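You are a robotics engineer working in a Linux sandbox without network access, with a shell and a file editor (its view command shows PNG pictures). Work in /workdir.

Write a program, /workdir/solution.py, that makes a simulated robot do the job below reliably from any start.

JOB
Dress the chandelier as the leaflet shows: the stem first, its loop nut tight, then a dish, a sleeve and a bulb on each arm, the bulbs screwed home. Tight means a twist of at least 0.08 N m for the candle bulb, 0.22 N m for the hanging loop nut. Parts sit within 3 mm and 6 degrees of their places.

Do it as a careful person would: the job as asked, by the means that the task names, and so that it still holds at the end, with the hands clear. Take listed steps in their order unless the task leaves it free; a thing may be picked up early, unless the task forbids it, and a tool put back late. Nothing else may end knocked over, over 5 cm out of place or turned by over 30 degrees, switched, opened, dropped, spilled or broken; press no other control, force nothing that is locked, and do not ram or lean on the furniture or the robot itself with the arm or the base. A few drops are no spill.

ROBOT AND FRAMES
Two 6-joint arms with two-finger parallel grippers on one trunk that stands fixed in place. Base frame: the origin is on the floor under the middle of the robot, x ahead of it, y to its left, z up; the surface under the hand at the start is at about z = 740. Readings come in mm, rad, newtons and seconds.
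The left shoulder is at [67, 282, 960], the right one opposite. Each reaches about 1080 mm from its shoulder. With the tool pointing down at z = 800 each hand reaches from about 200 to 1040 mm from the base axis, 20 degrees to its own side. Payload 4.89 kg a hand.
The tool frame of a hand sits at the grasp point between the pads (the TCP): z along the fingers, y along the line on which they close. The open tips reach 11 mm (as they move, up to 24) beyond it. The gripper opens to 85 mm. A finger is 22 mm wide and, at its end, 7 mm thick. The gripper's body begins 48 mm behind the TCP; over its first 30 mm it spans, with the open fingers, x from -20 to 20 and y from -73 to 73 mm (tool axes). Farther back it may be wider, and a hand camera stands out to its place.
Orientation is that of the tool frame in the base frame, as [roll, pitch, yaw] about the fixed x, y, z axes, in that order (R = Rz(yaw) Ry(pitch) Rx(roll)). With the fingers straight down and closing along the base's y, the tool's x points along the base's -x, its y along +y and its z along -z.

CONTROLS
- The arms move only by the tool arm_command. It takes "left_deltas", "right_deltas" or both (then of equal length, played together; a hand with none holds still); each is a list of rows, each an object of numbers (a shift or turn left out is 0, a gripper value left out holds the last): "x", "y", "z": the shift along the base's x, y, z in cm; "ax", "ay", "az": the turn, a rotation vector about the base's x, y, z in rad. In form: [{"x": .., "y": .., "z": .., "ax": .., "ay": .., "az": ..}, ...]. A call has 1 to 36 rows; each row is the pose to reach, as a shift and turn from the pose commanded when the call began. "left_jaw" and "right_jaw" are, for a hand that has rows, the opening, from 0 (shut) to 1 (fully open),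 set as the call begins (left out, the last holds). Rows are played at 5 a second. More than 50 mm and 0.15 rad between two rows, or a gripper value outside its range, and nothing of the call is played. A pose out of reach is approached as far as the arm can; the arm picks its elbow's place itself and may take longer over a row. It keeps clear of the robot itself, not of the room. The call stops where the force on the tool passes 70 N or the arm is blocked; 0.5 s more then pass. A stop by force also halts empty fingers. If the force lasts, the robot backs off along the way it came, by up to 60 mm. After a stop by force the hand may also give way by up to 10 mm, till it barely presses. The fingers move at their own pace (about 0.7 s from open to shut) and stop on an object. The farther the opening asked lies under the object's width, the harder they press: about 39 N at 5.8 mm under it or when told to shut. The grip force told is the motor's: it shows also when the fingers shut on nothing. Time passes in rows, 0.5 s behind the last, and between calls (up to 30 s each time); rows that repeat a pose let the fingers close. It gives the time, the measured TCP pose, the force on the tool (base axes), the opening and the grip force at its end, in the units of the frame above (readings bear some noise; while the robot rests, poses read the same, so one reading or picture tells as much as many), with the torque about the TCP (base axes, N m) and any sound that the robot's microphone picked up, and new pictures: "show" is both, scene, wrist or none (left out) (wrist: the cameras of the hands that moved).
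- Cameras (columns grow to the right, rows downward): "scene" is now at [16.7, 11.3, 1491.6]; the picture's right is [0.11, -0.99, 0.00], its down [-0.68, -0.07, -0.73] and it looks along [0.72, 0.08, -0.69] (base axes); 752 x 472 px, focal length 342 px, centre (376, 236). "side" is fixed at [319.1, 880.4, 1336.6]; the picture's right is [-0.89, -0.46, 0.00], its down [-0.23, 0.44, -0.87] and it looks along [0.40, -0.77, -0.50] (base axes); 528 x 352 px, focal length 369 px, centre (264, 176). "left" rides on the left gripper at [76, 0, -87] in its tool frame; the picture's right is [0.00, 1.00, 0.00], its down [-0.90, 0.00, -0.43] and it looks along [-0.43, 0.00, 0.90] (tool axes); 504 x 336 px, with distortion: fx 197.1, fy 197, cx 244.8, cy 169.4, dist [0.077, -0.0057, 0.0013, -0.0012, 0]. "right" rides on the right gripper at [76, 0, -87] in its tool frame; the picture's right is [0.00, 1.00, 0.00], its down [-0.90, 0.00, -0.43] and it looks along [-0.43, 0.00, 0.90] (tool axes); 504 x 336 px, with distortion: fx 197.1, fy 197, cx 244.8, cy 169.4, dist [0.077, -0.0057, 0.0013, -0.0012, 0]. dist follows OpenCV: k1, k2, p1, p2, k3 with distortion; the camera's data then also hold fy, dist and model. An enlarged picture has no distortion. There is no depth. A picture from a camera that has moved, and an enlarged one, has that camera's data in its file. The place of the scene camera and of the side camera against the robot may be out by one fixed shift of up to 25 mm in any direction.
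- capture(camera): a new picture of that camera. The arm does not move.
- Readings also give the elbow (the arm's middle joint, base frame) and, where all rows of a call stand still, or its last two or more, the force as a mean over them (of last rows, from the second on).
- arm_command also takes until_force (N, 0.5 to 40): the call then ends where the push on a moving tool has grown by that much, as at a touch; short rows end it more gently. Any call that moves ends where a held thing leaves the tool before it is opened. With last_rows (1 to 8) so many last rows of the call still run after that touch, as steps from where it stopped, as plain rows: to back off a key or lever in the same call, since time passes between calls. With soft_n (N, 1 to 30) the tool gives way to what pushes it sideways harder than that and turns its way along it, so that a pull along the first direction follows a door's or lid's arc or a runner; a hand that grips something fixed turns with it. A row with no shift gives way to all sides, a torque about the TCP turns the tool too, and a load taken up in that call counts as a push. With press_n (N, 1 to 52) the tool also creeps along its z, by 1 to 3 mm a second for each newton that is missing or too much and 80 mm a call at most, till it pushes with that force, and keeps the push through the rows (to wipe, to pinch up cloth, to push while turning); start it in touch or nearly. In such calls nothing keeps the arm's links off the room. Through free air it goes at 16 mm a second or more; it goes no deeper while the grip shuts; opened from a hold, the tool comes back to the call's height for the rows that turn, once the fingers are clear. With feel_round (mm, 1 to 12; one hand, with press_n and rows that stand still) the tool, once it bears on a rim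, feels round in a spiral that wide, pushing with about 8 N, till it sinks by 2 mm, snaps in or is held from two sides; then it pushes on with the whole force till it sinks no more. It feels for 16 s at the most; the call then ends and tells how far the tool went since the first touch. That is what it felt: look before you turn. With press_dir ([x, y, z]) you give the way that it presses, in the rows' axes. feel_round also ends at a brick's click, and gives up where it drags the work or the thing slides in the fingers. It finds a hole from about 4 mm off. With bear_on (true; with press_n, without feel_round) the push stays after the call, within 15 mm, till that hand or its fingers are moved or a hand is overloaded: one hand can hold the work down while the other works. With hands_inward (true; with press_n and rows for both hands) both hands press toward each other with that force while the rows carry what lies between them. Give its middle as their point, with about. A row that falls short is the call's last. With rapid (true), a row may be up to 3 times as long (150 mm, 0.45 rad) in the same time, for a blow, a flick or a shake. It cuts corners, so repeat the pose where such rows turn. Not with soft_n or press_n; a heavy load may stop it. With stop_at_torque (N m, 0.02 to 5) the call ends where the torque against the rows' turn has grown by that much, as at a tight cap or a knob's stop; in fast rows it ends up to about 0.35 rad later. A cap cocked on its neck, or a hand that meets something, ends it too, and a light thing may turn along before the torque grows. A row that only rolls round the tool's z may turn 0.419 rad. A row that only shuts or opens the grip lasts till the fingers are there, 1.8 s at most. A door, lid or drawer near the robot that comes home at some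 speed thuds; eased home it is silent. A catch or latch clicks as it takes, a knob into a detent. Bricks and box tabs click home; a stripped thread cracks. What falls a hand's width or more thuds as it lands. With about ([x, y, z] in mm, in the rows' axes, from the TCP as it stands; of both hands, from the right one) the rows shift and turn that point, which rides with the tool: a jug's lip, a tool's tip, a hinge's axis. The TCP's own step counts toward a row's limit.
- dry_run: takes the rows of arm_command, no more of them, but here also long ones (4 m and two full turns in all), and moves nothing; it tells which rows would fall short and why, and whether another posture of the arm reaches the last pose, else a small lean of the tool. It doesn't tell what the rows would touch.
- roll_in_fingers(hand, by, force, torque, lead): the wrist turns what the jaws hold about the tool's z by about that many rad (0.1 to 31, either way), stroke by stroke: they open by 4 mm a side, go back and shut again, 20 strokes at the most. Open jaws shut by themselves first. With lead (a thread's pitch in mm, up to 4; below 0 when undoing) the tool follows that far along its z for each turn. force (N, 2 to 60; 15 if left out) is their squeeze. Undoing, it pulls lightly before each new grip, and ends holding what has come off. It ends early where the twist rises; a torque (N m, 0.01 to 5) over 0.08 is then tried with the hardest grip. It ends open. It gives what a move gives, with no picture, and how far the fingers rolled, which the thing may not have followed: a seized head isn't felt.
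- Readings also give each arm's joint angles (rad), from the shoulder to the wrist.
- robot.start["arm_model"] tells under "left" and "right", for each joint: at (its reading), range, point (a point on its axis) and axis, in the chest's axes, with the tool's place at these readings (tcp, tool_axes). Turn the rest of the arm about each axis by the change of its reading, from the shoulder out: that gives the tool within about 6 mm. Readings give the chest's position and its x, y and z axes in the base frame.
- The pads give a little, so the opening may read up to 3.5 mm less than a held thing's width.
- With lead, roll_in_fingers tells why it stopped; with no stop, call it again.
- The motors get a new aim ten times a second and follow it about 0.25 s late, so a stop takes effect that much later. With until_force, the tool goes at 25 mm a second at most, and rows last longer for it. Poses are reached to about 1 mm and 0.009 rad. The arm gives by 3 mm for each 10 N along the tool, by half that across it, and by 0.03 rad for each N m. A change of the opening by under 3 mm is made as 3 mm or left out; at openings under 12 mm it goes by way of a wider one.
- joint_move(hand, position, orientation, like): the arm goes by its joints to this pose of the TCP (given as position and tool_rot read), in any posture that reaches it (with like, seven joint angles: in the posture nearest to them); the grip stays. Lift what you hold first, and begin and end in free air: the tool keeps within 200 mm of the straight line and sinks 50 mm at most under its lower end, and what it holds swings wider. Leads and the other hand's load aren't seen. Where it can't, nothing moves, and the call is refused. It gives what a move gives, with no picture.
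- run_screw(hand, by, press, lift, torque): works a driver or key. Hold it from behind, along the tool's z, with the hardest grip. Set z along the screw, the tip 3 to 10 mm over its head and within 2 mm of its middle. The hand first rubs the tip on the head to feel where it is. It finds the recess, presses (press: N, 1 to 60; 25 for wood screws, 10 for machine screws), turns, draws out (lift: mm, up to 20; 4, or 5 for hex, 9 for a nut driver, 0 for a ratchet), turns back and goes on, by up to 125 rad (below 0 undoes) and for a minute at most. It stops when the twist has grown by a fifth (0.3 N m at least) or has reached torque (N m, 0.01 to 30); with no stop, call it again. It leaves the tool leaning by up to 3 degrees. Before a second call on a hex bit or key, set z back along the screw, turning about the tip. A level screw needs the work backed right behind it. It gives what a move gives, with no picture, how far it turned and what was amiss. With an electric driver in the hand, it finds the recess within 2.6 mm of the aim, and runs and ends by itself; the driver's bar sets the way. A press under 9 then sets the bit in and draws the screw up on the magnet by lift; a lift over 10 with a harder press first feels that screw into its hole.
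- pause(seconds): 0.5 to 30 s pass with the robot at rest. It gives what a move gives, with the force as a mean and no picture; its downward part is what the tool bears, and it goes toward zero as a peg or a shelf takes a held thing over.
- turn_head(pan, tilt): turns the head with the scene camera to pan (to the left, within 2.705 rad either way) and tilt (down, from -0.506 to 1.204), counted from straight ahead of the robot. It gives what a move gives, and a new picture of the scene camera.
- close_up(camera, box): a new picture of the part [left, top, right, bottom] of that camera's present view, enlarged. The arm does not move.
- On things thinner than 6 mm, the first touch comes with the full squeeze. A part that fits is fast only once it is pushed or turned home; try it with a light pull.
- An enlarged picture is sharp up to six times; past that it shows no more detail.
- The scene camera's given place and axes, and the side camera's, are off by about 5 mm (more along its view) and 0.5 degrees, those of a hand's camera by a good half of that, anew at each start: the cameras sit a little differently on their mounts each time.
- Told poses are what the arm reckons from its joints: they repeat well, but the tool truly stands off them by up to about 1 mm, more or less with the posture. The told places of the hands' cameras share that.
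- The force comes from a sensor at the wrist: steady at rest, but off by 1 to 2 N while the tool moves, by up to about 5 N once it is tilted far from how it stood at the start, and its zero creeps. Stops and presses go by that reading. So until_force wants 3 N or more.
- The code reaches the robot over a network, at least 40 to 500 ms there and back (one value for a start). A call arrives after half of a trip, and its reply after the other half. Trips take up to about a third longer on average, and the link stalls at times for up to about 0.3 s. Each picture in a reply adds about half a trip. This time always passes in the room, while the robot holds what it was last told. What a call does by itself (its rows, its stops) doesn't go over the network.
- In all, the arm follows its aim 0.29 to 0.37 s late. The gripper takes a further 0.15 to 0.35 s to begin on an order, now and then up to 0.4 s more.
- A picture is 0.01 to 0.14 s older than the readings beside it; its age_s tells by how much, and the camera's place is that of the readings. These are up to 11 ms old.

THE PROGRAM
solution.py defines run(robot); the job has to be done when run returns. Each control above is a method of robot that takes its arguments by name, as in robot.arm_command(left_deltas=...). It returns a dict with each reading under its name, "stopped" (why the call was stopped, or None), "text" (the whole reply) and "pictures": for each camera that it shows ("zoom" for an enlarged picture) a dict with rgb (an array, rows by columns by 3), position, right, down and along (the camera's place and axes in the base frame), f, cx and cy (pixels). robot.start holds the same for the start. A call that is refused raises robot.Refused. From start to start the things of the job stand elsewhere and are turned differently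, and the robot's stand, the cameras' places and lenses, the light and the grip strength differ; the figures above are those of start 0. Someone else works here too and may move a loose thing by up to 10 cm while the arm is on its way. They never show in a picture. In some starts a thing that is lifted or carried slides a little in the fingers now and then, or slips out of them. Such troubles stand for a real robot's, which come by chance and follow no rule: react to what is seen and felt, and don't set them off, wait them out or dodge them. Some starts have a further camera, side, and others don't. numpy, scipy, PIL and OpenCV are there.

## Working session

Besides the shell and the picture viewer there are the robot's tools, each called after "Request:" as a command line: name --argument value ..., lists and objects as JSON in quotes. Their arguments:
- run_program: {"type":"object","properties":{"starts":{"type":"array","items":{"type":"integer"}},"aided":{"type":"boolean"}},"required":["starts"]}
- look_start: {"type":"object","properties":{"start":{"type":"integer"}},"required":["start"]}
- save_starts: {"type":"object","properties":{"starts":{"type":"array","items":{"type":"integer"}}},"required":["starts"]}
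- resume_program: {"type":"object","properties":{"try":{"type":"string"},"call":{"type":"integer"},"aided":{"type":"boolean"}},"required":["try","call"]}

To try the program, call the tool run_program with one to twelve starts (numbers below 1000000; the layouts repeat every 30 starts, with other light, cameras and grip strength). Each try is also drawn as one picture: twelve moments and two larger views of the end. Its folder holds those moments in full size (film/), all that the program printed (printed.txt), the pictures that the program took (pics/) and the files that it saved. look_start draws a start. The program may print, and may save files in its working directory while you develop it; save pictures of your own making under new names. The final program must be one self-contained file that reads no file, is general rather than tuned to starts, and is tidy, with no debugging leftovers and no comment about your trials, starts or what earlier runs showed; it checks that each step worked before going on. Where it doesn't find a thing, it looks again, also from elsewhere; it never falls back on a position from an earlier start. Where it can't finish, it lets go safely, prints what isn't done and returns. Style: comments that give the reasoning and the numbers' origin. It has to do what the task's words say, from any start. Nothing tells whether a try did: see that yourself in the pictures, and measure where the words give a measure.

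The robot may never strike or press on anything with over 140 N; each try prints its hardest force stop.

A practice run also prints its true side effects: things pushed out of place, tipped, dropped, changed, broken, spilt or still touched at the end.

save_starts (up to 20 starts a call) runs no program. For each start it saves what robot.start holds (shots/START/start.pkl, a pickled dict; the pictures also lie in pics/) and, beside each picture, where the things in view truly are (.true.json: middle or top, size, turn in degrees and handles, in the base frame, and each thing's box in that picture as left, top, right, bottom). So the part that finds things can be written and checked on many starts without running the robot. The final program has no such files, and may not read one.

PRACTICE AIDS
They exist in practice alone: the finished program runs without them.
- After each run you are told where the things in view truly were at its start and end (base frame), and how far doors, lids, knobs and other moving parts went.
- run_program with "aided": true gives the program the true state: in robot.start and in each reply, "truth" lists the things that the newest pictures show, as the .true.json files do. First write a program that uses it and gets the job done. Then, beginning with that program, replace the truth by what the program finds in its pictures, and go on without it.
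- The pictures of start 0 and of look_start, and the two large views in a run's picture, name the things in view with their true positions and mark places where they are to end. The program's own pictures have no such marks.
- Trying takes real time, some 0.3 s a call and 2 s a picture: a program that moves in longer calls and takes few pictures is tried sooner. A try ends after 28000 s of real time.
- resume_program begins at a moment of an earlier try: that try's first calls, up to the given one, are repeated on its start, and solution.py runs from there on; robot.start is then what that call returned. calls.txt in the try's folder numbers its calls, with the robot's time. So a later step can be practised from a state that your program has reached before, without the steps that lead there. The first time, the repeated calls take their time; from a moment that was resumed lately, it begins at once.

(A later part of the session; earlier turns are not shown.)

```bash
cd /workdir; cat src/d_job.py; cat ed.py
```

```text
# ---------------------------------------------------------------------------
# The job.
# ---------------------------------------------------------------------------

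STEM = ('collar', 'vase', 'bead', 'crown')
# Where each part's foot ends, over the bench. The stem's parts stack up from the ball.
SEAT = {'collar': 80, 'vase': 95, 'bead': 150, 'crown': 185, 'nut': 200, 'dish': 80, 'sleeve': 84, 'bulb': 129.5}
PITCH = {'nut': 1.5, 'bulb': 2.8}
HOVER = 75.0  # the hand and what it holds travel over the tallest loose part
AZIMUTHS = np.arange(-30, 331, 5.0)


@dataclass
class Pick:
    hand: Hand
    grip: np.ndarray
    hover: np.ndarray
    opening: float
    room: float


class Job(Bench):
    def room(self, hand, ways, posts, opening, load=None):
        """For each way (ways, poses, 5), the least gap along it; far below zero where the arm cannot follow it."""
        room = np.full(len(ways), -99.0)
        able = hand.reaches(ways).all(1)
        if able.any():
            room[able] = hand.clearance(ways[able].reshape(-1, 5), posts, opening, load).reshape(able.sum(), -1).min(1)
        return room

    # -- choosing how to take a part and how to bring it

    def bringing(self, hand, load, target):
        """The azimuth from which a held part is best lowered onto the rod or a socket, and the room that it leaves."""
        kind, azimuths = load[0], -hand.side * AZIMUTHS
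        top = target.at(HEIGHT[target.kind])
        lowest = TABLE + SEAT[kind] + {'collar': 8, 'nut': 10, 'bulb': 6}.get(kind, 0)
        heights = np.r_[np.linspace(lowest, top[2], 5), top[2] + 20]
        ways = np.stack([carrying(load, np.r_[top[:2], height], azimuths) for height in heights], 1)
        room = self.room(hand, ways, self.posts(), 2 * RADIUS[kind] + 12)
        others = self.room(hand, ways, self.posts(near=top), 2 * RADIUS[kind] + 12)
        # Of the azimuths that leave enough room, one in the midst of others that do, and with the wrist not wound up.
        merit = np.minimum(others, 12) + ndimage.uniform_filter1d(np.clip(others, 0, 25), 5) / 8 - 0.02 * AZIMUTHS
        best = np.argmax(np.where(room > 0, merit, -999))
        return azimuths[best], min(others[best], room[best] + 8)

    def taking(self, hand, thing, tilt):
        """The best grip at this tilt. Under an arm of the frame the hand comes and goes on a slant."""
        posts, own, width = self.posts(but=thing), np.array(thing.posts()), 2 * RADIUS[thing.kind]
        azimuths = -hand.side * AZIMUTHS
        if thing.kind == 'nut':  # its ring is wider than its body, so the ring must lie along the pads
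            azimuths = azimuths[np.abs(np.cos(np.radians(azimuths - thing.loop))) > 0.72]
        grips = np.array([grip_pose(thing, azimuth, tilt) for azimuth in azimuths])
        room = self.room(hand, grips[:, None], posts, width + 14)
        slants = [(0, 0)] if thing.kind in RACK_FOOT else [(0, 0), (-30, 0), (30, 0), (-60, 0), (0, 25), (0, -25), (-40, 25), (-40, -25)]
        best = Pick(hand, None, None, 0, -99.0)
        for index in np.argsort(0.01 * np.abs(azimuths) - np.minimum(room, 15))[:8]:
            grip = grips[index]
            for ahead, aside in slants:
                if min(room[index], 12) - 0.03 * np.hypot(ahead, aside) <= best.room:
                    continue
                hover = shifted(grip, HOVER, ahead) + np.r_[aside * heading(grip[3] + 90), 0, 0]
                way = between([grip, hover], 10)[None]
                gap = min(12, self.room(hand, way, posts, width + 14)[0], self.room(hand, way, own, width + 14)[0] + 8)
                if thing.kind not in RACK_FOOT:
                    load = load_of(thing, grip[:3], tool_axes(grip))
                    gap = min(gap, self.room(hand, way[:, 1:], posts, width, load)[0] + 2)
                if gap - 0.03 * np.hypot(ahead, aside) > best.room:
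                    best = Pick(hand, grip, hover, width + 14, gap - 0.03 * np.hypot(ahead, aside))
        return best

    def plan(self, thing, target):
        best, merit = None, -99.0
        for hand, tilt in itertools.product(self.hands, (35, 40, 30, 45, 25, 50)):
            # At 35 to 40 degrees the camera looks straight down through the held part; the nearer hand comes first.
            cost = 0.15 * abs(tilt - 37) + 2 * (hand.side * (thing.foot - self.frame.base)[1] < 0)
            if 12 - cost <= merit:
                continue
            pick = self.taking(hand, thing, tilt)
            if pick.room - cost > merit:
                room = self.bringing(hand, load_of(thing, pick.grip[:3], tool_axes(pick.grip)), target)[1]
                if min(pick.room, room) - cost > merit:
                    best, merit = pick, min(pick.room, room) - cost
        return best, merit

    # -- taking

    def find(self, kind):
        """The loose parts of this kind; where none is known, the hands look for one from place after place."""
        hands = self.hands if kind in ('dish', 'sleeve') else self.hands[::-1]
        for number, hand in itertools.product(range(len(LOOKOUTS)), hands):
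            if any(thing.kind == kind for thing in self.loose):
                break
            view = self.survey(hand, number)
            self.note(view, view.eye, 500)
        return [thing for thing in self.loose if thing.kind == kind]

    def take(self, kind, target):
        for _ in range(4):
            things = sorted(self.find(kind), key=lambda thing: thing.foot[0])
            if not things:
                raise Trouble(f'no {kind} was found')
            options = []
            for thing in things:
                options.append((*self.plan(thing, target), thing))
                if options[-1][1] > 7:
                    break
            pick, merit, thing = max(options, key=lambda option: option[1])
            if merit < -4:
                raise Trouble(f'the {kind} cannot be reached')
            hand = pick.hand
            log('plan', thing, hand.name, pick.grip[3:], (pick.hover - pick.grip)[:2], merit)
            self.go(hand, pick.hover, pick.opening)
            # Things get moved while the arm is on its way, so the last look is from right above.
            view = hand.look(thing.at(GRIP_HEIGHT[kind]), 1.5)
            seen = [other for other in self.note(view, thing.foot, 140) if other in self.loose and other.kind == kind
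                    and np.linalg.norm((other.foot - thing.foot)[:2]) < 6]
            if seen:
                break
            log('not there', view.number, self.loose)
            self.loose = [other for other in self.loose if other is not thing]
        else:
            raise Trouble(f'the {kind} was not where it had been seen')
        shift, thing = np.r_[(seen[0].foot - thing.foot)[:2], 0, 0, 0], seen[0]
        thing.foot[2] = TABLE + RACK_FOOT.get(kind, 0)
        grip, hover = pick.grip + shift, pick.hover + shift
        stopped = hand.move(grip, step=5, until_force=10)
        if stopped and hand.position[2] > grip[2] + 3:
            hand.move(hover, step=15)
            raise Trouble(f'the fingers met something on their way down to the {kind}')
        hand.play([hand.pose], opening=0)
        log('shut', view.number, thing, hand.position - grip[:3], 'w', hand.opening, hand.read('grip_force'), hand.read('wrist_force'))
        self.loose.remove(thing)
        hand.holds(thing)
        self.loop_in_hand = thing.loop - grip[3]
        if hand.has_load():
            hand.move(hover, step=15)
        self.check_load(hand)
        return hand

    def check_load(self, hand):
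        if not hand.has_load():
            kind, hand.load = hand.load[0], None
            log('LOST', kind, hand.pose, hand.opening, hand.reading['stopped'])
            raise Trouble(f'the {kind} is not in the fingers')

    # -- putting on

    def line_up(self, hand, target):
        """Measure the held part and its target in one picture, so that the camera's and the arm's errors cancel."""
        azimuth, room = self.bringing(hand, hand.load, target)
        top = target.at(HEIGHT[target.kind])
        self.go(hand, shifted(carrying(hand.load, top, azimuth)[0], 16, -52))
        self.check_load(hand)
        guess = hand.held()
        view = hand.look((guess.at(GRIP_HEIGHT[guess.kind]) + top) / 2, 2.2)
        held = view.fit(guess, 8, lift=3, lean=2)
        mark = Thing('tip', top - HEIGHT['tip'] * UP) if target.kind == 'rod' else target
        seen = view.fit(mark, 2.5)
        log('beside', view.number, 'az', azimuth, room, 'held', held.foot - guess.foot, np.degrees(held.axis[:2]), held.score, 'target', (seen.foot - mark.foot)[:2], seen.score, 'w', hand.opening)
        if held.score > 0.4:
            hand.holds(held)
        if seen.score > 0.4:
            top = top + seen.foot - mark.foot
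        return carrying(hand.load, top, azimuth)[0]

    def lower(self, hand, entry, depth, slack=3.0):
        """Go down from the entry pose by the depth; where the part bears on a rim, feel for the hole."""
        hand.move(shifted(entry, 16, -10), shifted(entry, 6), step=20)
        goal, feels = shifted(entry, -depth), 0
        for _ in range(5):
            stopped = hand.move(goal, step=5, until_force=7, settle=0)
            sunk = entry[2] - hand.position[2]
            log('down', sunk, 'of', depth, (hand.position - entry[:3])[:2], hand.read('wrist_force'), 'w', hand.opening, (stopped or '')[-60:])
            self.check_load(hand)
            if not stopped or sunk > depth - slack:
                return sunk
            if sunk < 4:
                hand.play([hand.pose] * 2, press_n=8, feel_round=3, press_dir=[0, 0, -1])
                log('feel', entry[2] - hand.position[2], (hand.position - entry[:3])[:2], hand.read('wrist_force'), hand.reading['stopped'], hand.reading['text'][:300])
                goal[:2] = hand.position[:2]
        raise Trouble(f'the {hand.load[0]} does not go on')

    def release(self, hand, rise):
        hand.play([hand.pose] * 2, opening=2 * RADIUS[hand.load[0]] + 12)
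        hand.load = None
        hand.move(shifted(hand.pose, rise), step=25)

    def put_on(self, kind, target):
        hand = self.take(kind, target)
        entry = self.line_up(hand, target)
        top = target.at(HEIGHT[target.kind])
        depth = top[2] - TABLE - SEAT[kind]
        # The rod would meet the camera before the collar is down; it slides the last few mm by itself.
        sunk = self.lower(hand, entry, depth - 8 if kind == 'collar' else depth + 3, 6)
        thing = Thing(kind, np.r_[top[:2], TABLE + SEAT[kind]])
        self.release(hand, sunk + 25)
        view = hand.look(thing.at(HEIGHT[kind]), 3)
        seen = view.fit(thing, 2, lift=5)
        log('after', view.number, seen.foot - thing.foot, seen.score, np.ravel(view.match(seen)) * 10)
        self.fitted.append(thing)

    # -- screwing

    def turning(self, thing, azimuth, tilt):
        """The pose that holds a bulb by its widest, or the nut by the flat of its ring, with the TCP on its axis."""
        return np.r_[thing.at(54 if thing.kind == 'bulb' else 52), azimuth, tilt]

    def arc(self, hand, poses, thing, opening):
        """Of these poses round the thing, the longest run that the hand can sweep: its first and last azimuth."""
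        ways = np.stack([poses - [0, 0, 10, 0, 0], poses], 1)
        able = self.room(hand, ways, self.posts(near=thing.foot), opening) > 8
        runs, count = ndimage.label(able)
        if not count:
            return 0.0, 0.0
        azimuths = poses[runs == 1 + np.argmax(np.bincount(runs)[1:]), 3]
        return azimuths.max(), azimuths.min()

    def twist(self, hand, axis):
        """The torque against a clockwise turn about the upright through this point, with the sensor's bias."""
        return (hand.read('ft_torque') + np.cross((hand.position - axis) / 1000, hand.read('wrist_force')))[2]

    def sweep(self, hand, thing, angle, step=8.0, **options):
        """Turn the hand clockwise about the thing's axis, sinking with its thread."""
        start, count = hand.pose, int(np.ceil(abs(angle) / step))
        rows = []
        for turned in np.linspace(0, angle, count + 1)[1:]:
            arm = Rotation.from_euler('z', -turned, degrees=True).apply(start[:3] - thing.foot)
            rows.append(np.r_[thing.foot + arm - PITCH[thing.kind] * turned / 360 * UP, start[3] - turned, start[4]])
        stopped = hand.play(rows + rows[-1:], **options)
        turned = start[3] - hand.pose[3]
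        thing.foot = thing.foot - PITCH[thing.kind] * turned / 360 * UP
        thing.loop -= turned
        return stopped

    def start_thread(self, kind, target):
        hand = self.take(kind, target)
        entry = self.line_up(hand, target)
        hand.move(shifted(entry, 16, -10), shifted(entry, 6), step=20)
        stopped = hand.move(shifted(entry, -12), step=2, until_force=5, settle=0)
        log('down', entry[2] - hand.position[2], (hand.position - entry[:3])[:2], hand.read('wrist_force'), (stopped or '')[-60:])
        hand.move(shifted(hand.pose, -1.5)); log('pressed', entry[2] - hand.position[2], hand.read('wrist_force'), hand.read('ft_torque') * 100)
        thing = Thing(kind, np.r_[target.foot[:2], hand.held().foot[2]], loop=self.loop_in_hand + hand.pose[3])
        poses = carrying(hand.load, thing.foot + 10 * UP, -hand.side * AZIMUTHS)
        high, low = self.arc(hand, poses[np.abs(poses[:, 3] - hand.pose[3]) < 100], thing, 2 * RADIUS[kind] + 12)
        stopped = self.sweep(hand, thing, hand.pose[3] - low, 5, stop_at_torque=0.1)
        log('first', high, low, hand.pose, entry[2] - hand.position[2], hand.read('wrist_force'), hand.read('ft_torque') * 100, stopped)
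        self.release(hand, 50)
        view = hand.look(thing.at(40), 3)
        seen = view.fit(thing, 5, lift=5)
        log('after', view.number, seen.foot - thing.foot, seen.score, thing)
        self.fitted.append(thing)
        return thing

    def screw(self, thing):
        opening = 24 if thing.kind == 'nut' else 48
        options = []
        for hand, tilt in itertools.product(self.hands, (0, 10, 20, 30, 35, 40, 45, 50)):
            poses = np.array([self.turning(thing, azimuth, tilt) for azimuth in -hand.side * AZIMUTHS])
            options.append((*self.arc(hand, poses, thing, opening), tilt, hand))
        high, low, tilt, hand = max(options, key=lambda option: option[0] - option[1] - option[2] / 5)
        log('arc', hand.name, high, low, tilt)
        if thing.kind == 'nut':
            high = high - (high - thing.loop) % 180
            high, low = (high, high - 180) if high - 180 > low else (high, low)
        self.go(hand, shifted(self.turning(thing, high, tilt), 35 if thing.kind == 'bulb' else 25), opening + 10)
        view = hand.look(thing.at(40), 2.5)
        seen = view.fit(thing, 4)
        log('look', view.number, seen.foot - thing.foot, seen.score, hand.pose)
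        for stroke in range(30):
            pose = self.turning(thing, high, tilt)
            hand.move(pose, step=15, turn=22 if tilt == 0 else 8, opening=opening, rapid=True)
            zero = self.twist(hand, thing.foot); f0 = hand.read('wrist_force')
            hand.play([hand.pose], opening=0)
            f1, t1 = hand.read('wrist_force') - f0, self.twist(hand, thing.foot) - zero
            stopped = self.sweep(hand, thing, high - low, stop_at_torque=0.06 if thing.kind == 'bulb' else 0.12)
            log('stroke', stroke, 'w', hand.opening, f1, 100 * t1, 'az', hand.pose[3], 'z', thing.foot[2], hand.read('wrist_force') - f0, 100 * (self.twist(hand, thing.foot) - zero), (stopped or '')[-70:])
            if stopped:
                curve = []
                for _ in range(25):
                    if hand.pose[3] < low - 3: break
                    self.sweep(hand, thing, 2)
                    curve.append(round(100 * (self.twist(hand, thing.foot) - zero)))
                    if curve[-1] > (25 if thing.kind == 'bulb' else 40): break
                log('curve', curve)
            held = self.twist(hand, thing.foot)
            hand.play([hand.pose] * 2, opening=opening)
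            if stopped:
                log('released', 100 * (held - self.twist(hand, thing.foot)))
                if held - self.twist(hand, thing.foot) > (0.12 if thing.kind == 'bulb' else 0.25): break
            if thing.kind == 'nut':
                high = hand.pose[3] + 180 * np.floor((high + 1 - hand.pose[3]) / 180)
        hand.move(shifted(hand.pose, 35), step=15)
        view = hand.look(thing.at(40), 2.5)
        seen = view.fit(thing, 4)
        log('look', view.number, seen.foot - thing.foot, seen.score, thing)
class F:
    def __init__(s,p): s.p='/workdir/src/'+p; s.s=open(s.p).read()
    def rep(s,a,b):
        assert s.s.count(a)==1,(a,s.s.count(a)); s.s=s.s.replace(a,b); s.save()
    def cut(s,a,b,new):
        i=s.s.index(a); j=s.s.index(b,i) if b else len(s.s); s.s=s.s[:i]+new+s.s[j:]; s.save()
    def save(s): open(s.p,'w').write(s.s)
```

Request:
run_program --starts '[1,3,0,21]' --aided true

```text
start 1: the program crashed; ended at 402 s after 225 calls; force stops 0; side effects: none; picture: runs/010_start1/film.png
truly, at the start (base frame, mm): blue drip dish middle [845.0, 181.0, 748.0], turned -102.0 degrees; candle sleeve middle [890.0, 419.0, 778.0], turned -90.0 degrees; blue drip dish middle [706.0, 264.0, 748.0], turned -108.0 degrees; candle sleeve middle [890.0, 355.0, 778.0], turned -90.0 degrees; blue drip dish middle [708.0, 383.0, 748.0], turned -117.0 degrees; candle sleeve middle [890.0, 291.0, 778.0], turned -90.0 degrees; blue drip dish middle [787.0, 277.0, 748.0], turned -86.0 degrees; candle sleeve middle [950.0, 387.0, 778.0], turned -90.0 degrees; blue drip dish middle [794.0, 407.0, 748.0], turned -103.0 degrees; candle sleeve middle [950.0, 323.0, 778.0], turned -90.0 degrees; brass collar middle [702.0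, -156.0, 747.0], turned -73.0 degrees; blue pottery vase middle [730.0, -267.0, 767.0], turned -103.0 degrees; white china bead middle [821.0, -241.0, 757.0], turned -89.0 degrees; brass crown middle [810.0, -127.0, 748.0], turned -56.0 degrees; candle bulb middle [890.0, -231.0, 791.0], turned -90.0 degrees; candle bulb middle [890.0, -295.0, 791.0], turned -90.0 degrees
truly, at the end (base frame, mm): blue drip dish middle [845.0, 181.0, 748.0], turned -102.0 degrees; candle sleeve middle [890.0, 419.0, 778.0], turned -90.0 degrees; blue drip dish middle [706.0, 264.0, 748.0], turned -108.0 degrees; candle sleeve middle [890.0, 355.0, 778.0], turned -90.0 degrees; blue drip dish middle [708.0, 383.0, 748.0], turned -117.0 degrees; candle sleeve middle [890.0, 291.0, 778.0], turned -90.0 degrees; blue drip dish middle [787.0, 277.0, 748.0], turned -86.0 degrees; candle sleeve middle [950.0, 387.0, 778.0], turned -90.0 degrees; blue drip dish middle [794.0, 407.0, 748.0], turned -103.0 degrees; candle sleeve middle [950.0, 323.0, 778.0], turned -90.0 degrees; brass collar middle [840.0, 30.0, 827.0], turned -30.0 degrees; blue pottery vase middle [840.0, 29.0, 862.0], turned -57.0 degrees; white china bead middle [841.0, 29.0, 907.0], turned -61.0 degrees; brass crown middle [840.0, 30.0, 933.0], turned -36.0 degrees; candle bulb middle [890.0, -231.0, 791.0], turned -90.0 degrees; candle bulb middle [890.0, -295.0, 791.0], turned -90.0 degrees
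-0.1] -2.00 
298 stroke 18 w 0.00 [ 0.1 -0.1  0.5] 0.01 az -109.98 z 953.30 [-0.1  0.4  0. ] 0.00 
303 stroke 19 w 0.00 [-0.2  0.2  0.3] -0.01 az -110.02 z 953.30 [-0.4  0.1 -0.2] 0.99 
308 stroke 20 w 0.00 [ 0.   0.2 -0.4] 1.99 az -109.98 z 953.30 [-0.1  0.3 -0.2] 1.99 
313 stroke 21 w 0.00 [-0.5 -0.1 -0.1] 1.00 az -109.99 z 953.30 [-0.4 -0.1  0. ] 1.00 
319 stroke 22 w 0.00 [ 0.3  0.4 -0.4] -0.99 az -109.98 z 953.30 [ 0.1  0.3 -0.7] 0.00 
324 stroke 23 w 0.00 [0.  0.1 0.1] -0.00 az -109.99 z 953.30 [-0.1 -0.1  0. ] -1.00 
329 stroke 24 w 0.00 [ 0.   0.  -0.1] -1.00 az -109.97 z 953.30 [ 0.2  0.1 -0.4] -1.99 
335 stroke 25 w 0.00 [0.1 0.2 0.1] -1.00 az -109.99 z 953.30 [ 0.   0.3 -0.1] -0.00 
340 stroke 26 w 0.00 [-0.3  0.2  0.2] 2.00 az -110.24 z 953.30 [-0.3  0.2 -0.3] 0.99 
345 stroke 27 w 0.00 [-0.1 -0.2  0.4] 0.01 az -109.91 z 953.30 [-0.1 -0.3  0.4] -0.99 
350 stroke 28 w 0.00 [ 0.2 -0.2 -0.1] -0.99 az -110.01 z 953.30 [ 0.2 -0.4  0. ] -0.99 
356 stroke 29 w 0.00 [-0.2  0.1 -0.1] -0.01 az -109.98 z 953.30 [-0.1 -0.1 -0.2] -1.00 
359 look 25 [-2.   2.5  0. ] 0.16 nut[839.2  29.4 953.3] s0.00 loop69
359 plan bulb[ 888.6 -359.   743.8] s0.84 right [90. 40.] [0. 0.] 9.03
375 shut 26 bulb[ 889.7 -359.   743.5] s0.85 [ 0.  -0.1  0.2] w 33.30 24.0 [-0.4  0.2 -0.8]
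381 beside 27 az 45.00 20.39 held [ 0.1  0.3 -0.7] [-0.  -0.1] 0.87 target [ 0.2 -0. ] 0.80 w 33.30
386 down 7.54 [0.9 0.5] [-0.5  0.8 -0.7] ose now lies on the row's line, as far along as the tool got
387 pressed 7.54 [-0.6  3.1  0.2] [ 14. -18. -10.]
388 first 65.00 35.00 [965.2  29.3 929.1  35.   40.2] 7.64 [0.2 2.5 0.9] [31. -9. -2.] None
392 after 28 [1.2 0.3 1.6] 0.99 bulb[964.2  29.3 876.7] s0.00
392 arc left -30.00 -85.00 50
Traceback (most recent call last):
  File "solution.py", line 1093, in run
    if t: b.screw(t)
          ~~~~~~~^^^
  File "solution.py", line 1013, in screw
    self.go(hand, shifted(self.turning(thing, high, tilt), 35 if thing.kind == 'bulb' else 25), opening + 10)
    ~~~~~~~^^^^^^^^^^^^^^^^^^^^^^^^^^^^^^^^^^^^^^^^^^^^^^^^^^^^^^^^^^^^^^^^^^^^^^^^^^^^^^^^^^^^^^^^^^^^^^^^^^
  File "solution.py", line 658, in go
    raise Trouble(f'the {hand.name} hand did not get to its place: {stopped}')
<run_path>.Trouble: the left hand did not get to its place: None

start 3: the program crashed; ended at 203 s after 84 calls; force stops 0; side effects: none; picture: runs/010_start3/film.png
truly, at the start (base frame, mm): blue drip dish middle [712.0, 220.0, 748.0], turned -90.0 degrees; candle sleeve middle [890.0, 419.0, 778.0], turned -90.0 degrees; blue drip dish middle [689.0, 321.0, 748.0], turned -107.0 degrees; candle sleeve middle [890.0, 355.0, 778.0], turned -90.0 degrees; blue drip dish middle [693.0, 405.0, 748.0], turned -80.0 degrees; candle sleeve middle [890.0, 291.0, 778.0], turned -90.0 degrees; blue drip dish middle [811.0, 235.0, 748.0], turned -101.0 degrees; candle sleeve middle [950.0, 387.0, 778.0], turned -90.0 degrees; blue drip dish middle [780.0, 372.0, 748.0], turned -64.0 degrees; candle sleeve middle [950.0, 323.0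, 778.0], turned -90.0 degrees; brass collar middle [801.0, -168.0, 747.0], turned -88.0 degrees; blue pottery vase middle [686.0, -273.0, 767.0], turned -112.0 degrees; white china bead middle [774.0, -254.0, 757.0], turned -88.0 degrees; brass crown middle [729.0, -90.0, 748.0], turned -64.0 degrees; candle bulb middle [890.0, -231.0, 791.0], turned -90.0 degrees; candle bulb middle [890.0, -295.0, 791.0], turned -90.0 degrees
truly, at the end (base frame, mm): blue drip dish middle [712.0, 220.0, 748.0], turned -90.0 degrees; candle sleeve middle [890.0, 419.0, 778.0], turned -90.0 degrees; blue drip dish middle [689.0, 321.0, 748.0], turned -107.0 degrees; candle sleeve middle [890.0, 355.0, 778.0], turned -90.0 degrees; blue drip dish middle [693.0, 405.0, 748.0], turned -80.0 degrees; candle sleeve middle [890.0, 291.0, 778.0], turned -90.0 degrees; blue drip dish middle [811.0, 235.0, 748.0], turned -101.0 degrees; candle sleeve middle [950.0, 387.0, 778.0], turned -90.0 degrees; blue drip dish middle [780.0, 372.0, 748.0], turned -64.0 degrees; candle sleeve middle [950.0, 323.0, 778.0], turned -90.0 degrees; brass collar middle [840.0, 30.0, 827.0], turned -53.0 degrees; blue pottery vase middle [840.0, 29.0, 862.0], turned -67.0 degrees; white china bead middle [840.0, 30.0, 907.0], turned -59.0 degrees; brass crown middle [840.0, 30.0, 933.0], turned -59.0 degrees; candle bulb middle [890.0, -231.0, 791.0], turned -90.0 degrees; candle bulb middle [890.0, -295.0, 791.0], turned -90.0 degrees
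t [0.2 0.8] 0.73 w 53.60
112 down 116.77 of 121.00 [0.3 0.1] [-1.3  0.3  0.3] w 53.60 ose now lies on the row's line, as far along as the tool got
116 after 14 [ 0.4 -0.   1.9] 0.67 [ 5.9 10. ]
116 plan bead[ 774.1 -253.   740.3] s0.89 right [15. 35.] [0. 0.] 11.70
129 shut 15 bead[ 774.2 -253.3  740. ] s0.75 [-0.5  0.   0.2] w 40.80 33.3 [-0.9  0.   0.9]
134 beside 16 az 45.00 22.47 held [-0.   1.4  1.8] [ 0.3 -0.1] 0.82 target [0.2 0.9] 0.74 w 40.80
141 down 61.33 of 66.00 [ 0.4 -0.3] [-1.   0.5  1.1] w 40.40 ose now lies on the row's line, as far along as the tool got
144 after 17 [0.6 0.  4.1] 0.84 [ 4.8 10. ]
144 plan crown[727.8 -90.7 740. ] s0.79 right [40. 35.] [ 16.1 -19.2] 10.95
156 shut 18 crown[729.4 -88.5 740. ] s0.67 [-0.7  0.4  0.2] w 54.40 33.3 [-1.5  0.  -0.2]
161 beside 19 az 45.00 22.66 held [-0.4  1.9 -1.3] [-0.1 -0.5] 0.68 target [0.2 1. ] 0.71 w 54.40
166 down 29.59 of 31.00 [ 0.1 -0.4] [-1.5  0.   2.8] w 54.40 
169 after 20 [0.2 0.2 0.9] 0.72 [ 8.3 10. ]
169 plan nut[ 812.8 -363.9  740.2] s0.85 loop125 right [85. 35.] [0. 0.] 11.70
182 shut 21 nut[ 812.4 -363.3  740. ] s0.84 loop120 [ 0.1 -0.1  0. ] w 27.60 33.3 [-1.   0.  -0.3]
188 beside 22 az 45.00 21.71 held [ 3.7  8.  -0.1] [ 0.1 -0.2] 0.43 target [0.1 0.9] 0.61 w 27.60
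192 down -0.49 [-0. -0.] [-1.5  0.1  0.5] ose now lies on the row's line, as far along as the tool got
193 pressed -0.49 [-1.4  0.1  2.3] [ 11. -22. -14.]
195 first 105.00 35.00 [829.5  19.7 979.5  35.   35. ] -0.39 [-0.8  0.   2.8] [  7. -14. -13.] None
197 SOUND thud
198 after 23 [-1.3 -5.8  0.1] 0.08 nut[840.3  30.6 953.5] s0.00 loop69
198 arc left -30.00 -110.00 10
Traceback (most recent call last):
  File "solution.py", line 1090, in run
    if t: b.screw(t)
          ~~~~~~~^^^
  File "solution.py", line 1013, in screw
    self.go(hand, shifted(self.turning(thing, high, tilt), 35 if thing.kind == 'bulb' else 25), opening + 10)
    ~~~~~~~^^^^^^^^^^^^^^^^^^^^^^^^^^^^^^^^^^^^^^^^^^^^^^^^^^^^^^^^^^^^^^^^^^^^^^^^^^^^^^^^^^^^^^^^^^^^^^^^^^
  File "solution.py", line 655, in go
    way = hand.route(goal, self.posts(), max(hand.opening, opening or 0))
  File "solution.py", line 402, in route
    raise Trouble(f'no clear way for the {self.name} hand')
<run_path>.Trouble: no clear way for the left hand

start 0: the program ran to its end; ended at 631 s after 230 calls; force stops 0; side effects: none; picture: runs/010_start0/film.png
truly, at the start (base frame, mm): blue drip dish middle [787.0, 199.0, 748.0], turned -70.0 degrees; candle sleeve middle [840.0, 469.0, 778.0], turned -90.0 degrees; blue drip dish middle [668.0, 270.0, 748.0], turned -115.0 degrees; candle sleeve middle [840.0, 405.0, 778.0], turned -90.0 degrees; blue drip dish middle [653.0, 506.0, 748.0], turned -92.0 degrees; candle sleeve middle [840.0, 341.0, 778.0], turned -90.0 degrees; blue drip dish middle [760.0, 322.0, 748.0], turned -67.0 degrees; candle sleeve middle [900.0, 437.0, 778.0], turned -90.0 degrees; blue drip dish middle [658.0, 367.0, 748.0], turned -92.0 degrees; candle sleeve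 middle [900.0, 373.0, 778.0], turned -90.0 degrees; brass collar middle [660.0, -113.0, 747.0], turned -93.0 degrees; blue pottery vase middle [676.0, -215.0, 767.0], turned -77.0 degrees; white china bead middle [687.0, -356.0, 757.0], turned -99.0 degrees; brass crown middle [761.0, -126.0, 748.0], turned -90.0 degrees; candle bulb middle [840.0, -181.0, 791.0], turned -90.0 degrees; candle bulb middle [840.0, -245.0, 791.0], turned -90.0 degrees
truly, at the end (base frame, mm): blue drip dish middle [787.0, 199.0, 748.0], turned -70.0 degrees; candle sleeve middle [840.0, 469.0, 778.0], turned -90.0 degrees; blue drip dish middle [668.0, 270.0, 748.0], turned -115.0 degrees; candle sleeve middle [840.0, 405.0, 778.0], turned -90.0 degrees; blue drip dish middle [653.0, 506.0, 748.0], turned -92.0 degrees; candle sleeve middle [840.0, 341.0, 778.0], turned -90.0 degrees; blue drip dish middle [760.0, 322.0, 748.0], turned -67.0 degrees; candle sleeve middle [900.0, 437.0, 778.0], turned -90.0 degrees; blue drip dish middle [658.0, 367.0, 748.0], turned -92.0 degrees; candle sleeve middle [900.0, 373.0, 778.0], turned -90.0 degrees; brass collar middle [790.0, 80.0, 827.0], turned -75.0 degrees; blue pottery vase middle [790.0, 79.0, 862.0], turned -37.0 degrees; white china bead middle [790.0, 79.0, 907.0], turned -55.0 degrees; brass crown middle [790.0, 80.0, 933.0], turned -65.0 degrees; candle bulb middle [840.0, -181.0, 791.0], turned -90.0 degrees; candle bulb middle [840.0, -245.0, 791.0], turned -90.0 degrees
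.4] -1.00 
351 stroke 10 w 0.00 [ 0.   0.  -0.2] -1.00 az -280.19 z 945.34 [0.  0.1 0. ] -0.01 
364 stroke 11 w 0.00 [0.  0.1 0. ] 0.00 az -280.08 z 944.59 [ 0.   0.4 -0.1] 0.01 
376 stroke 12 w 0.00 [ 0.2 -0.2 -0.3] -0.00 az -280.05 z 943.84 [ 0.3 -0.3 -0.2] 1.00 
389 stroke 13 w 0.00 [-0.1 -0.4  0. ] 1.00 az -280.18 z 943.09 [-0.1 -0.1 -0.4] 1.00 
401 stroke 14 w 0.00 [0.1 0.4 0.2] -0.00 az -280.00 z 942.34 [0.6 0.  0. ] -1.01 
413 stroke 15 w 0.00 [-0.1  0.1  0.3] 1.00 az -280.23 z 941.59 [-0.1 -0.1  0. ] -0.00 
425 stroke 16 w 0.00 [-0.3  0.1  0.4] 0.99 az -280.00 z 940.84 [0.4 0.1 0.2] 2.01 
437 stroke 17 w 0.00 [ 0.  -0.4 -0.1] 0.01 az -280.04 z 940.09 [0.1 0.1 0. ] 0.03 
450 stroke 18 w 0.00 [ 0.2  0.1 -0.1] 0.99 az -280.11 z 939.34 [ 0.1 -0.5  0. ] 0.99 
462 stroke 19 w 0.00 [ 0.   0.4 -0.3] -0.99 az -280.14 z 938.59 [-0.2  0.7 -0.2] 0.01 
474 stroke 20 w 0.00 [-0.2 -0.3  0.5] -1.00 az -280.01 z 937.84 [ 0.  -0.4  0.5] 2.00 
486 stroke 21 w 0.00 [-0.3 -0.2  0. ] -0.01 az -280.16 z 937.09 [ 0.1 -0.4  0.4] -1.00 
498 stroke 22 w 0.00 [-0.1  0.1  0.5] -0.00 az -280.16 z 936.34 [-0.1  0.   0.3] 2.00 
510 stroke 23 w 0.00 [ 0.  -0.4 -0.1] -0.00 az -280.03 z 935.59 [ 0.3  0.1 -0.2] 1.01 
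522 stroke 24 w 0.00 [ 0.   0.1 -0.2] 0.00 az -279.97 z 934.84 [ 0.2  0.1 -0.2] 1.02 
534 stroke 25 w 0.00 [0.  0.2 0.2] -1.00 az -280.16 z 934.09 [ 0.4  0.4 -0.1] -2.01 
547 stroke 26 w 0.00 [ 0.  -0.3  0. ] -0.01 az -280.06 z 933.34 [0.6 0.  0.1] 0.01 
559 stroke 27 w 0.00 [ 0.5 -0.3  0.2] 0.02 az -280.16 z 932.59 [ 0.2 -0.2  0. ] 1.01 
571 stroke 28 w 0.00 [-0.3 -0.5  0.2] -0.00 az -280.03 z 931.84 [ 0.1 -0.9  0.1] -0.01 
584 stroke 29 w 0.00 [-0.3 -0.2 -0.2] 0.01 az -280.00 z 931.09 [-0.5 -0.3 -0.5] -0.03 
588 look 25 [-1.8 -0.9 -0. ] 0.15 nut[790.   80.1 931.1] s0.00 loop-5320
588 plan bulb[ 839.2 -179.9  743.9] s0.88 right [260.  40.] [0. 0.] 8.95
598 TROUBLE no clear way for the right hand
602 plan bulb[ 839.2 -179.9  743.9] s0.88 right [260.  40.] [0. 0.] 8.95
603 TROUBLE no clear way for the right hand
606 plan bulb[ 839.2 -179.9  743.9] s0.88 right [260.  40.] [0. 0.] 8.95
608 TROUBLE no clear way for the right hand
611 plan bulb[ 839.2 -179.9  743.9] s0.88 right [260.  40.] [0. 0.] 8.95
613 TROUBLE no clear way for the right hand
615 plan bulb[ 839.2 -179.9  743.9] s0.88 right [260.  40.] [0. 0.] 8.95
617 TROUBLE no clear way for the right hand
620 plan bulb[ 839.2 -179.9  743.9] s0.88 right [260.  40.] [0. 0.] 8.95
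622 TROUBLE no clear way for the right hand

start 21: the program crashed; ended at 200 s after 84 calls; force stops 0; side effects: none; picture: runs/010_start21/film.png
truly, at the start (base frame, mm): blue drip dish middle [842.0, 197.0, 748.0], turned -127.0 degrees; candle sleeve middle [890.0, 419.0, 778.0], turned -90.0 degrees; blue drip dish middle [718.0, 300.0, 748.0], turned -80.0 degrees; candle sleeve middle [890.0, 355.0, 778.0], turned -90.0 degrees; blue drip dish middle [798.0, 485.0, 748.0], turned -122.0 degrees; candle sleeve middle [890.0, 291.0, 778.0], turned -90.0 degrees; blue drip dish middle [811.0, 288.0, 748.0], turned -97.0 degrees; candle sleeve middle [950.0, 387.0, 778.0], turned -90.0 degrees; blue drip dish middle [772.0, 378.0, 748.0], turned -88.0 degrees; candle sleeve middle [950.0, 323.0, 778.0], turned -90.0 degrees; brass collar middle [762.0, -185.0, 747.0], turned -111.0 degrees; blue pottery vase middle [691.0, -268.0, 767.0], turned -99.0 degrees; white china bead middle [841.0, -423.0, 757.0], turned -91.0 degrees; brass crown middle [923.0, -95.0, 748.0], turned -94.0 degrees; candle bulb middle [890.0, -231.0, 791.0], turned -90.0 degrees; candle bulb middle [890.0, -295.0, 791.0], turned -90.0 degrees
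truly, at the end (base frame, mm): blue drip dish middle [842.0, 197.0, 748.0], turned -127.0 degrees; candle sleeve middle [890.0, 419.0, 778.0], turned -90.0 degrees; blue drip dish middle [718.0, 300.0, 748.0], turned -80.0 degrees; candle sleeve middle [890.0, 355.0, 778.0], turned -90.0 degrees; blue drip dish middle [798.0, 485.0, 748.0], turned -122.0 degrees; candle sleeve middle [890.0, 291.0, 778.0], turned -90.0 degrees; blue drip dish middle [811.0, 288.0, 748.0], turned -97.0 degrees; candle sleeve middle [950.0, 387.0, 778.0], turned -90.0 degrees; blue drip dish middle [772.0, 378.0, 748.0], turned -88.0 degrees; candle sleeve middle [950.0, 323.0, 778.0], turned -90.0 degrees; brass collar middle [840.0, 30.0, 827.0], turned -62.0 degrees; blue pottery vase middle [840.0, 30.0, 862.0], turned -54.0 degrees; white china bead middle [841.0, 29.0, 907.0], turned -97.0 degrees; brass crown middle [840.0, 30.0, 933.0], turned -155.0 degrees; candle bulb middle [890.0, -231.0, 791.0], turned -90.0 degrees; candle bulb middle [890.0, -295.0, 791.0], turned -90.0 degrees
 0.1] 0.65 target [0.1 0.6] 0.76 w 52.60
109 down 117.05 of 121.00 [ 0.3 -0.1] [ 0.3 -2.4 -0.4] w 52.60 ose now lies on the row's line, as far along as the tool got
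112 after 14 [0.6 0.5 2.5] 0.77 [ 5. 10.]
112 plan bead[ 840.4 -422.9  740.1] s0.87 right [50. 35.] [0. 0.] 11.70
125 shut 15 bead[ 840.9 -423.2  740. ] s0.79 [-0.4 -0.1 -0.7] w 40.30 29.1 [-1.2 -2.1 -1. ]
131 beside 16 az 45.00 21.84 held [-0.4  0.4  1.9] [0.2 0.1] 0.78 target [-0.3  0.5] 0.71 w 40.30
137 down 60.84 of 66.00 [ 0.5 -0.1] [-0.7 -2.7  0. ] w 40.30 ose now lies on the row's line, as far along as the tool got
141 after 17 [0.6 0.1 3.8] 0.80 [ 4.8 10. ]
141 plan crown[921.4 -94.5 739.5] s0.88 right [105.  30.] [-13.8 -45.1] 3.08
154 shut 18 crown[923.5 -94.3 740. ] s0.77 [ 0.2 -0.4 -0.1] w 56.20 29.1 [ 1.  -2.1  0.7]
160 beside 19 az 45.00 22.99 held [-0.6 -0.5 -1.3] [-0.1  0.8] 0.71 target [-0.2  0.5] 0.74 w 56.20
165 down 29.12 of 31.00 [0.  0.2] [-1.  -2.4  2.1] w 56.20 
169 after 20 [0.1 0.9 0.3] 0.68 [ 8. 10.]
169 plan nut[ 798.8 -363.9  740.2] s0.89 loop155 right [ 5. 35.] [0. 0.] 11.70
180 shut 21 nut[ 799.3 -364.4  740. ] s0.74 loop155 [ 0.  -0.5 -0.3] w 27.70 28.7 [-2.9 -2.1 -2.2]
186 beside 22 az 45.00 21.41 held [ 6.   4.  -0.3] [ 0.3 -0. ] 0.43 target [0.1 0.4] 0.74 w 27.70
190 down -0.63 [-0.  -0.4] [-0.3 -1.7 -0.7] ose now lies on the row's line, as far along as the tool got
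191 pressed -0.53 [ 0.  -1.6  1.5] [ 31. -13.  11.]
193 first 105.00 35.00 [827.5  21.6 979.6  35.   35.3] -0.83 [-1.  -3.3  1.5] [ 34. -20.  15.] None
196 after 23 [-5.4 -1.2  0.2] 0.09 nut[839.8  29.3 953.6] s0.00 loop184
196 arc left -30.00 -110.00 10
Traceback (most recent call last):
  File "solution.py", line 1090, in run
    if t: b.screw(t)
          ~~~~~~~^^^
  File "solution.py", line 1013, in screw
    self.go(hand, shifted(self.turning(thing, high, tilt), 35 if thing.kind == 'bulb' else 25), opening + 10)
    ~~~~~~~^^^^^^^^^^^^^^^^^^^^^^^^^^^^^^^^^^^^^^^^^^^^^^^^^^^^^^^^^^^^^^^^^^^^^^^^^^^^^^^^^^^^^^^^^^^^^^^^^^
  File "solution.py", line 655, in go
    way = hand.route(goal, self.posts(), max(hand.opening, opening or 0))
  File "solution.py", line 402, in route
    raise Trouble(f'no clear way for the {self.name} hand')
<run_path>.Trouble: no clear way for the left hand
```

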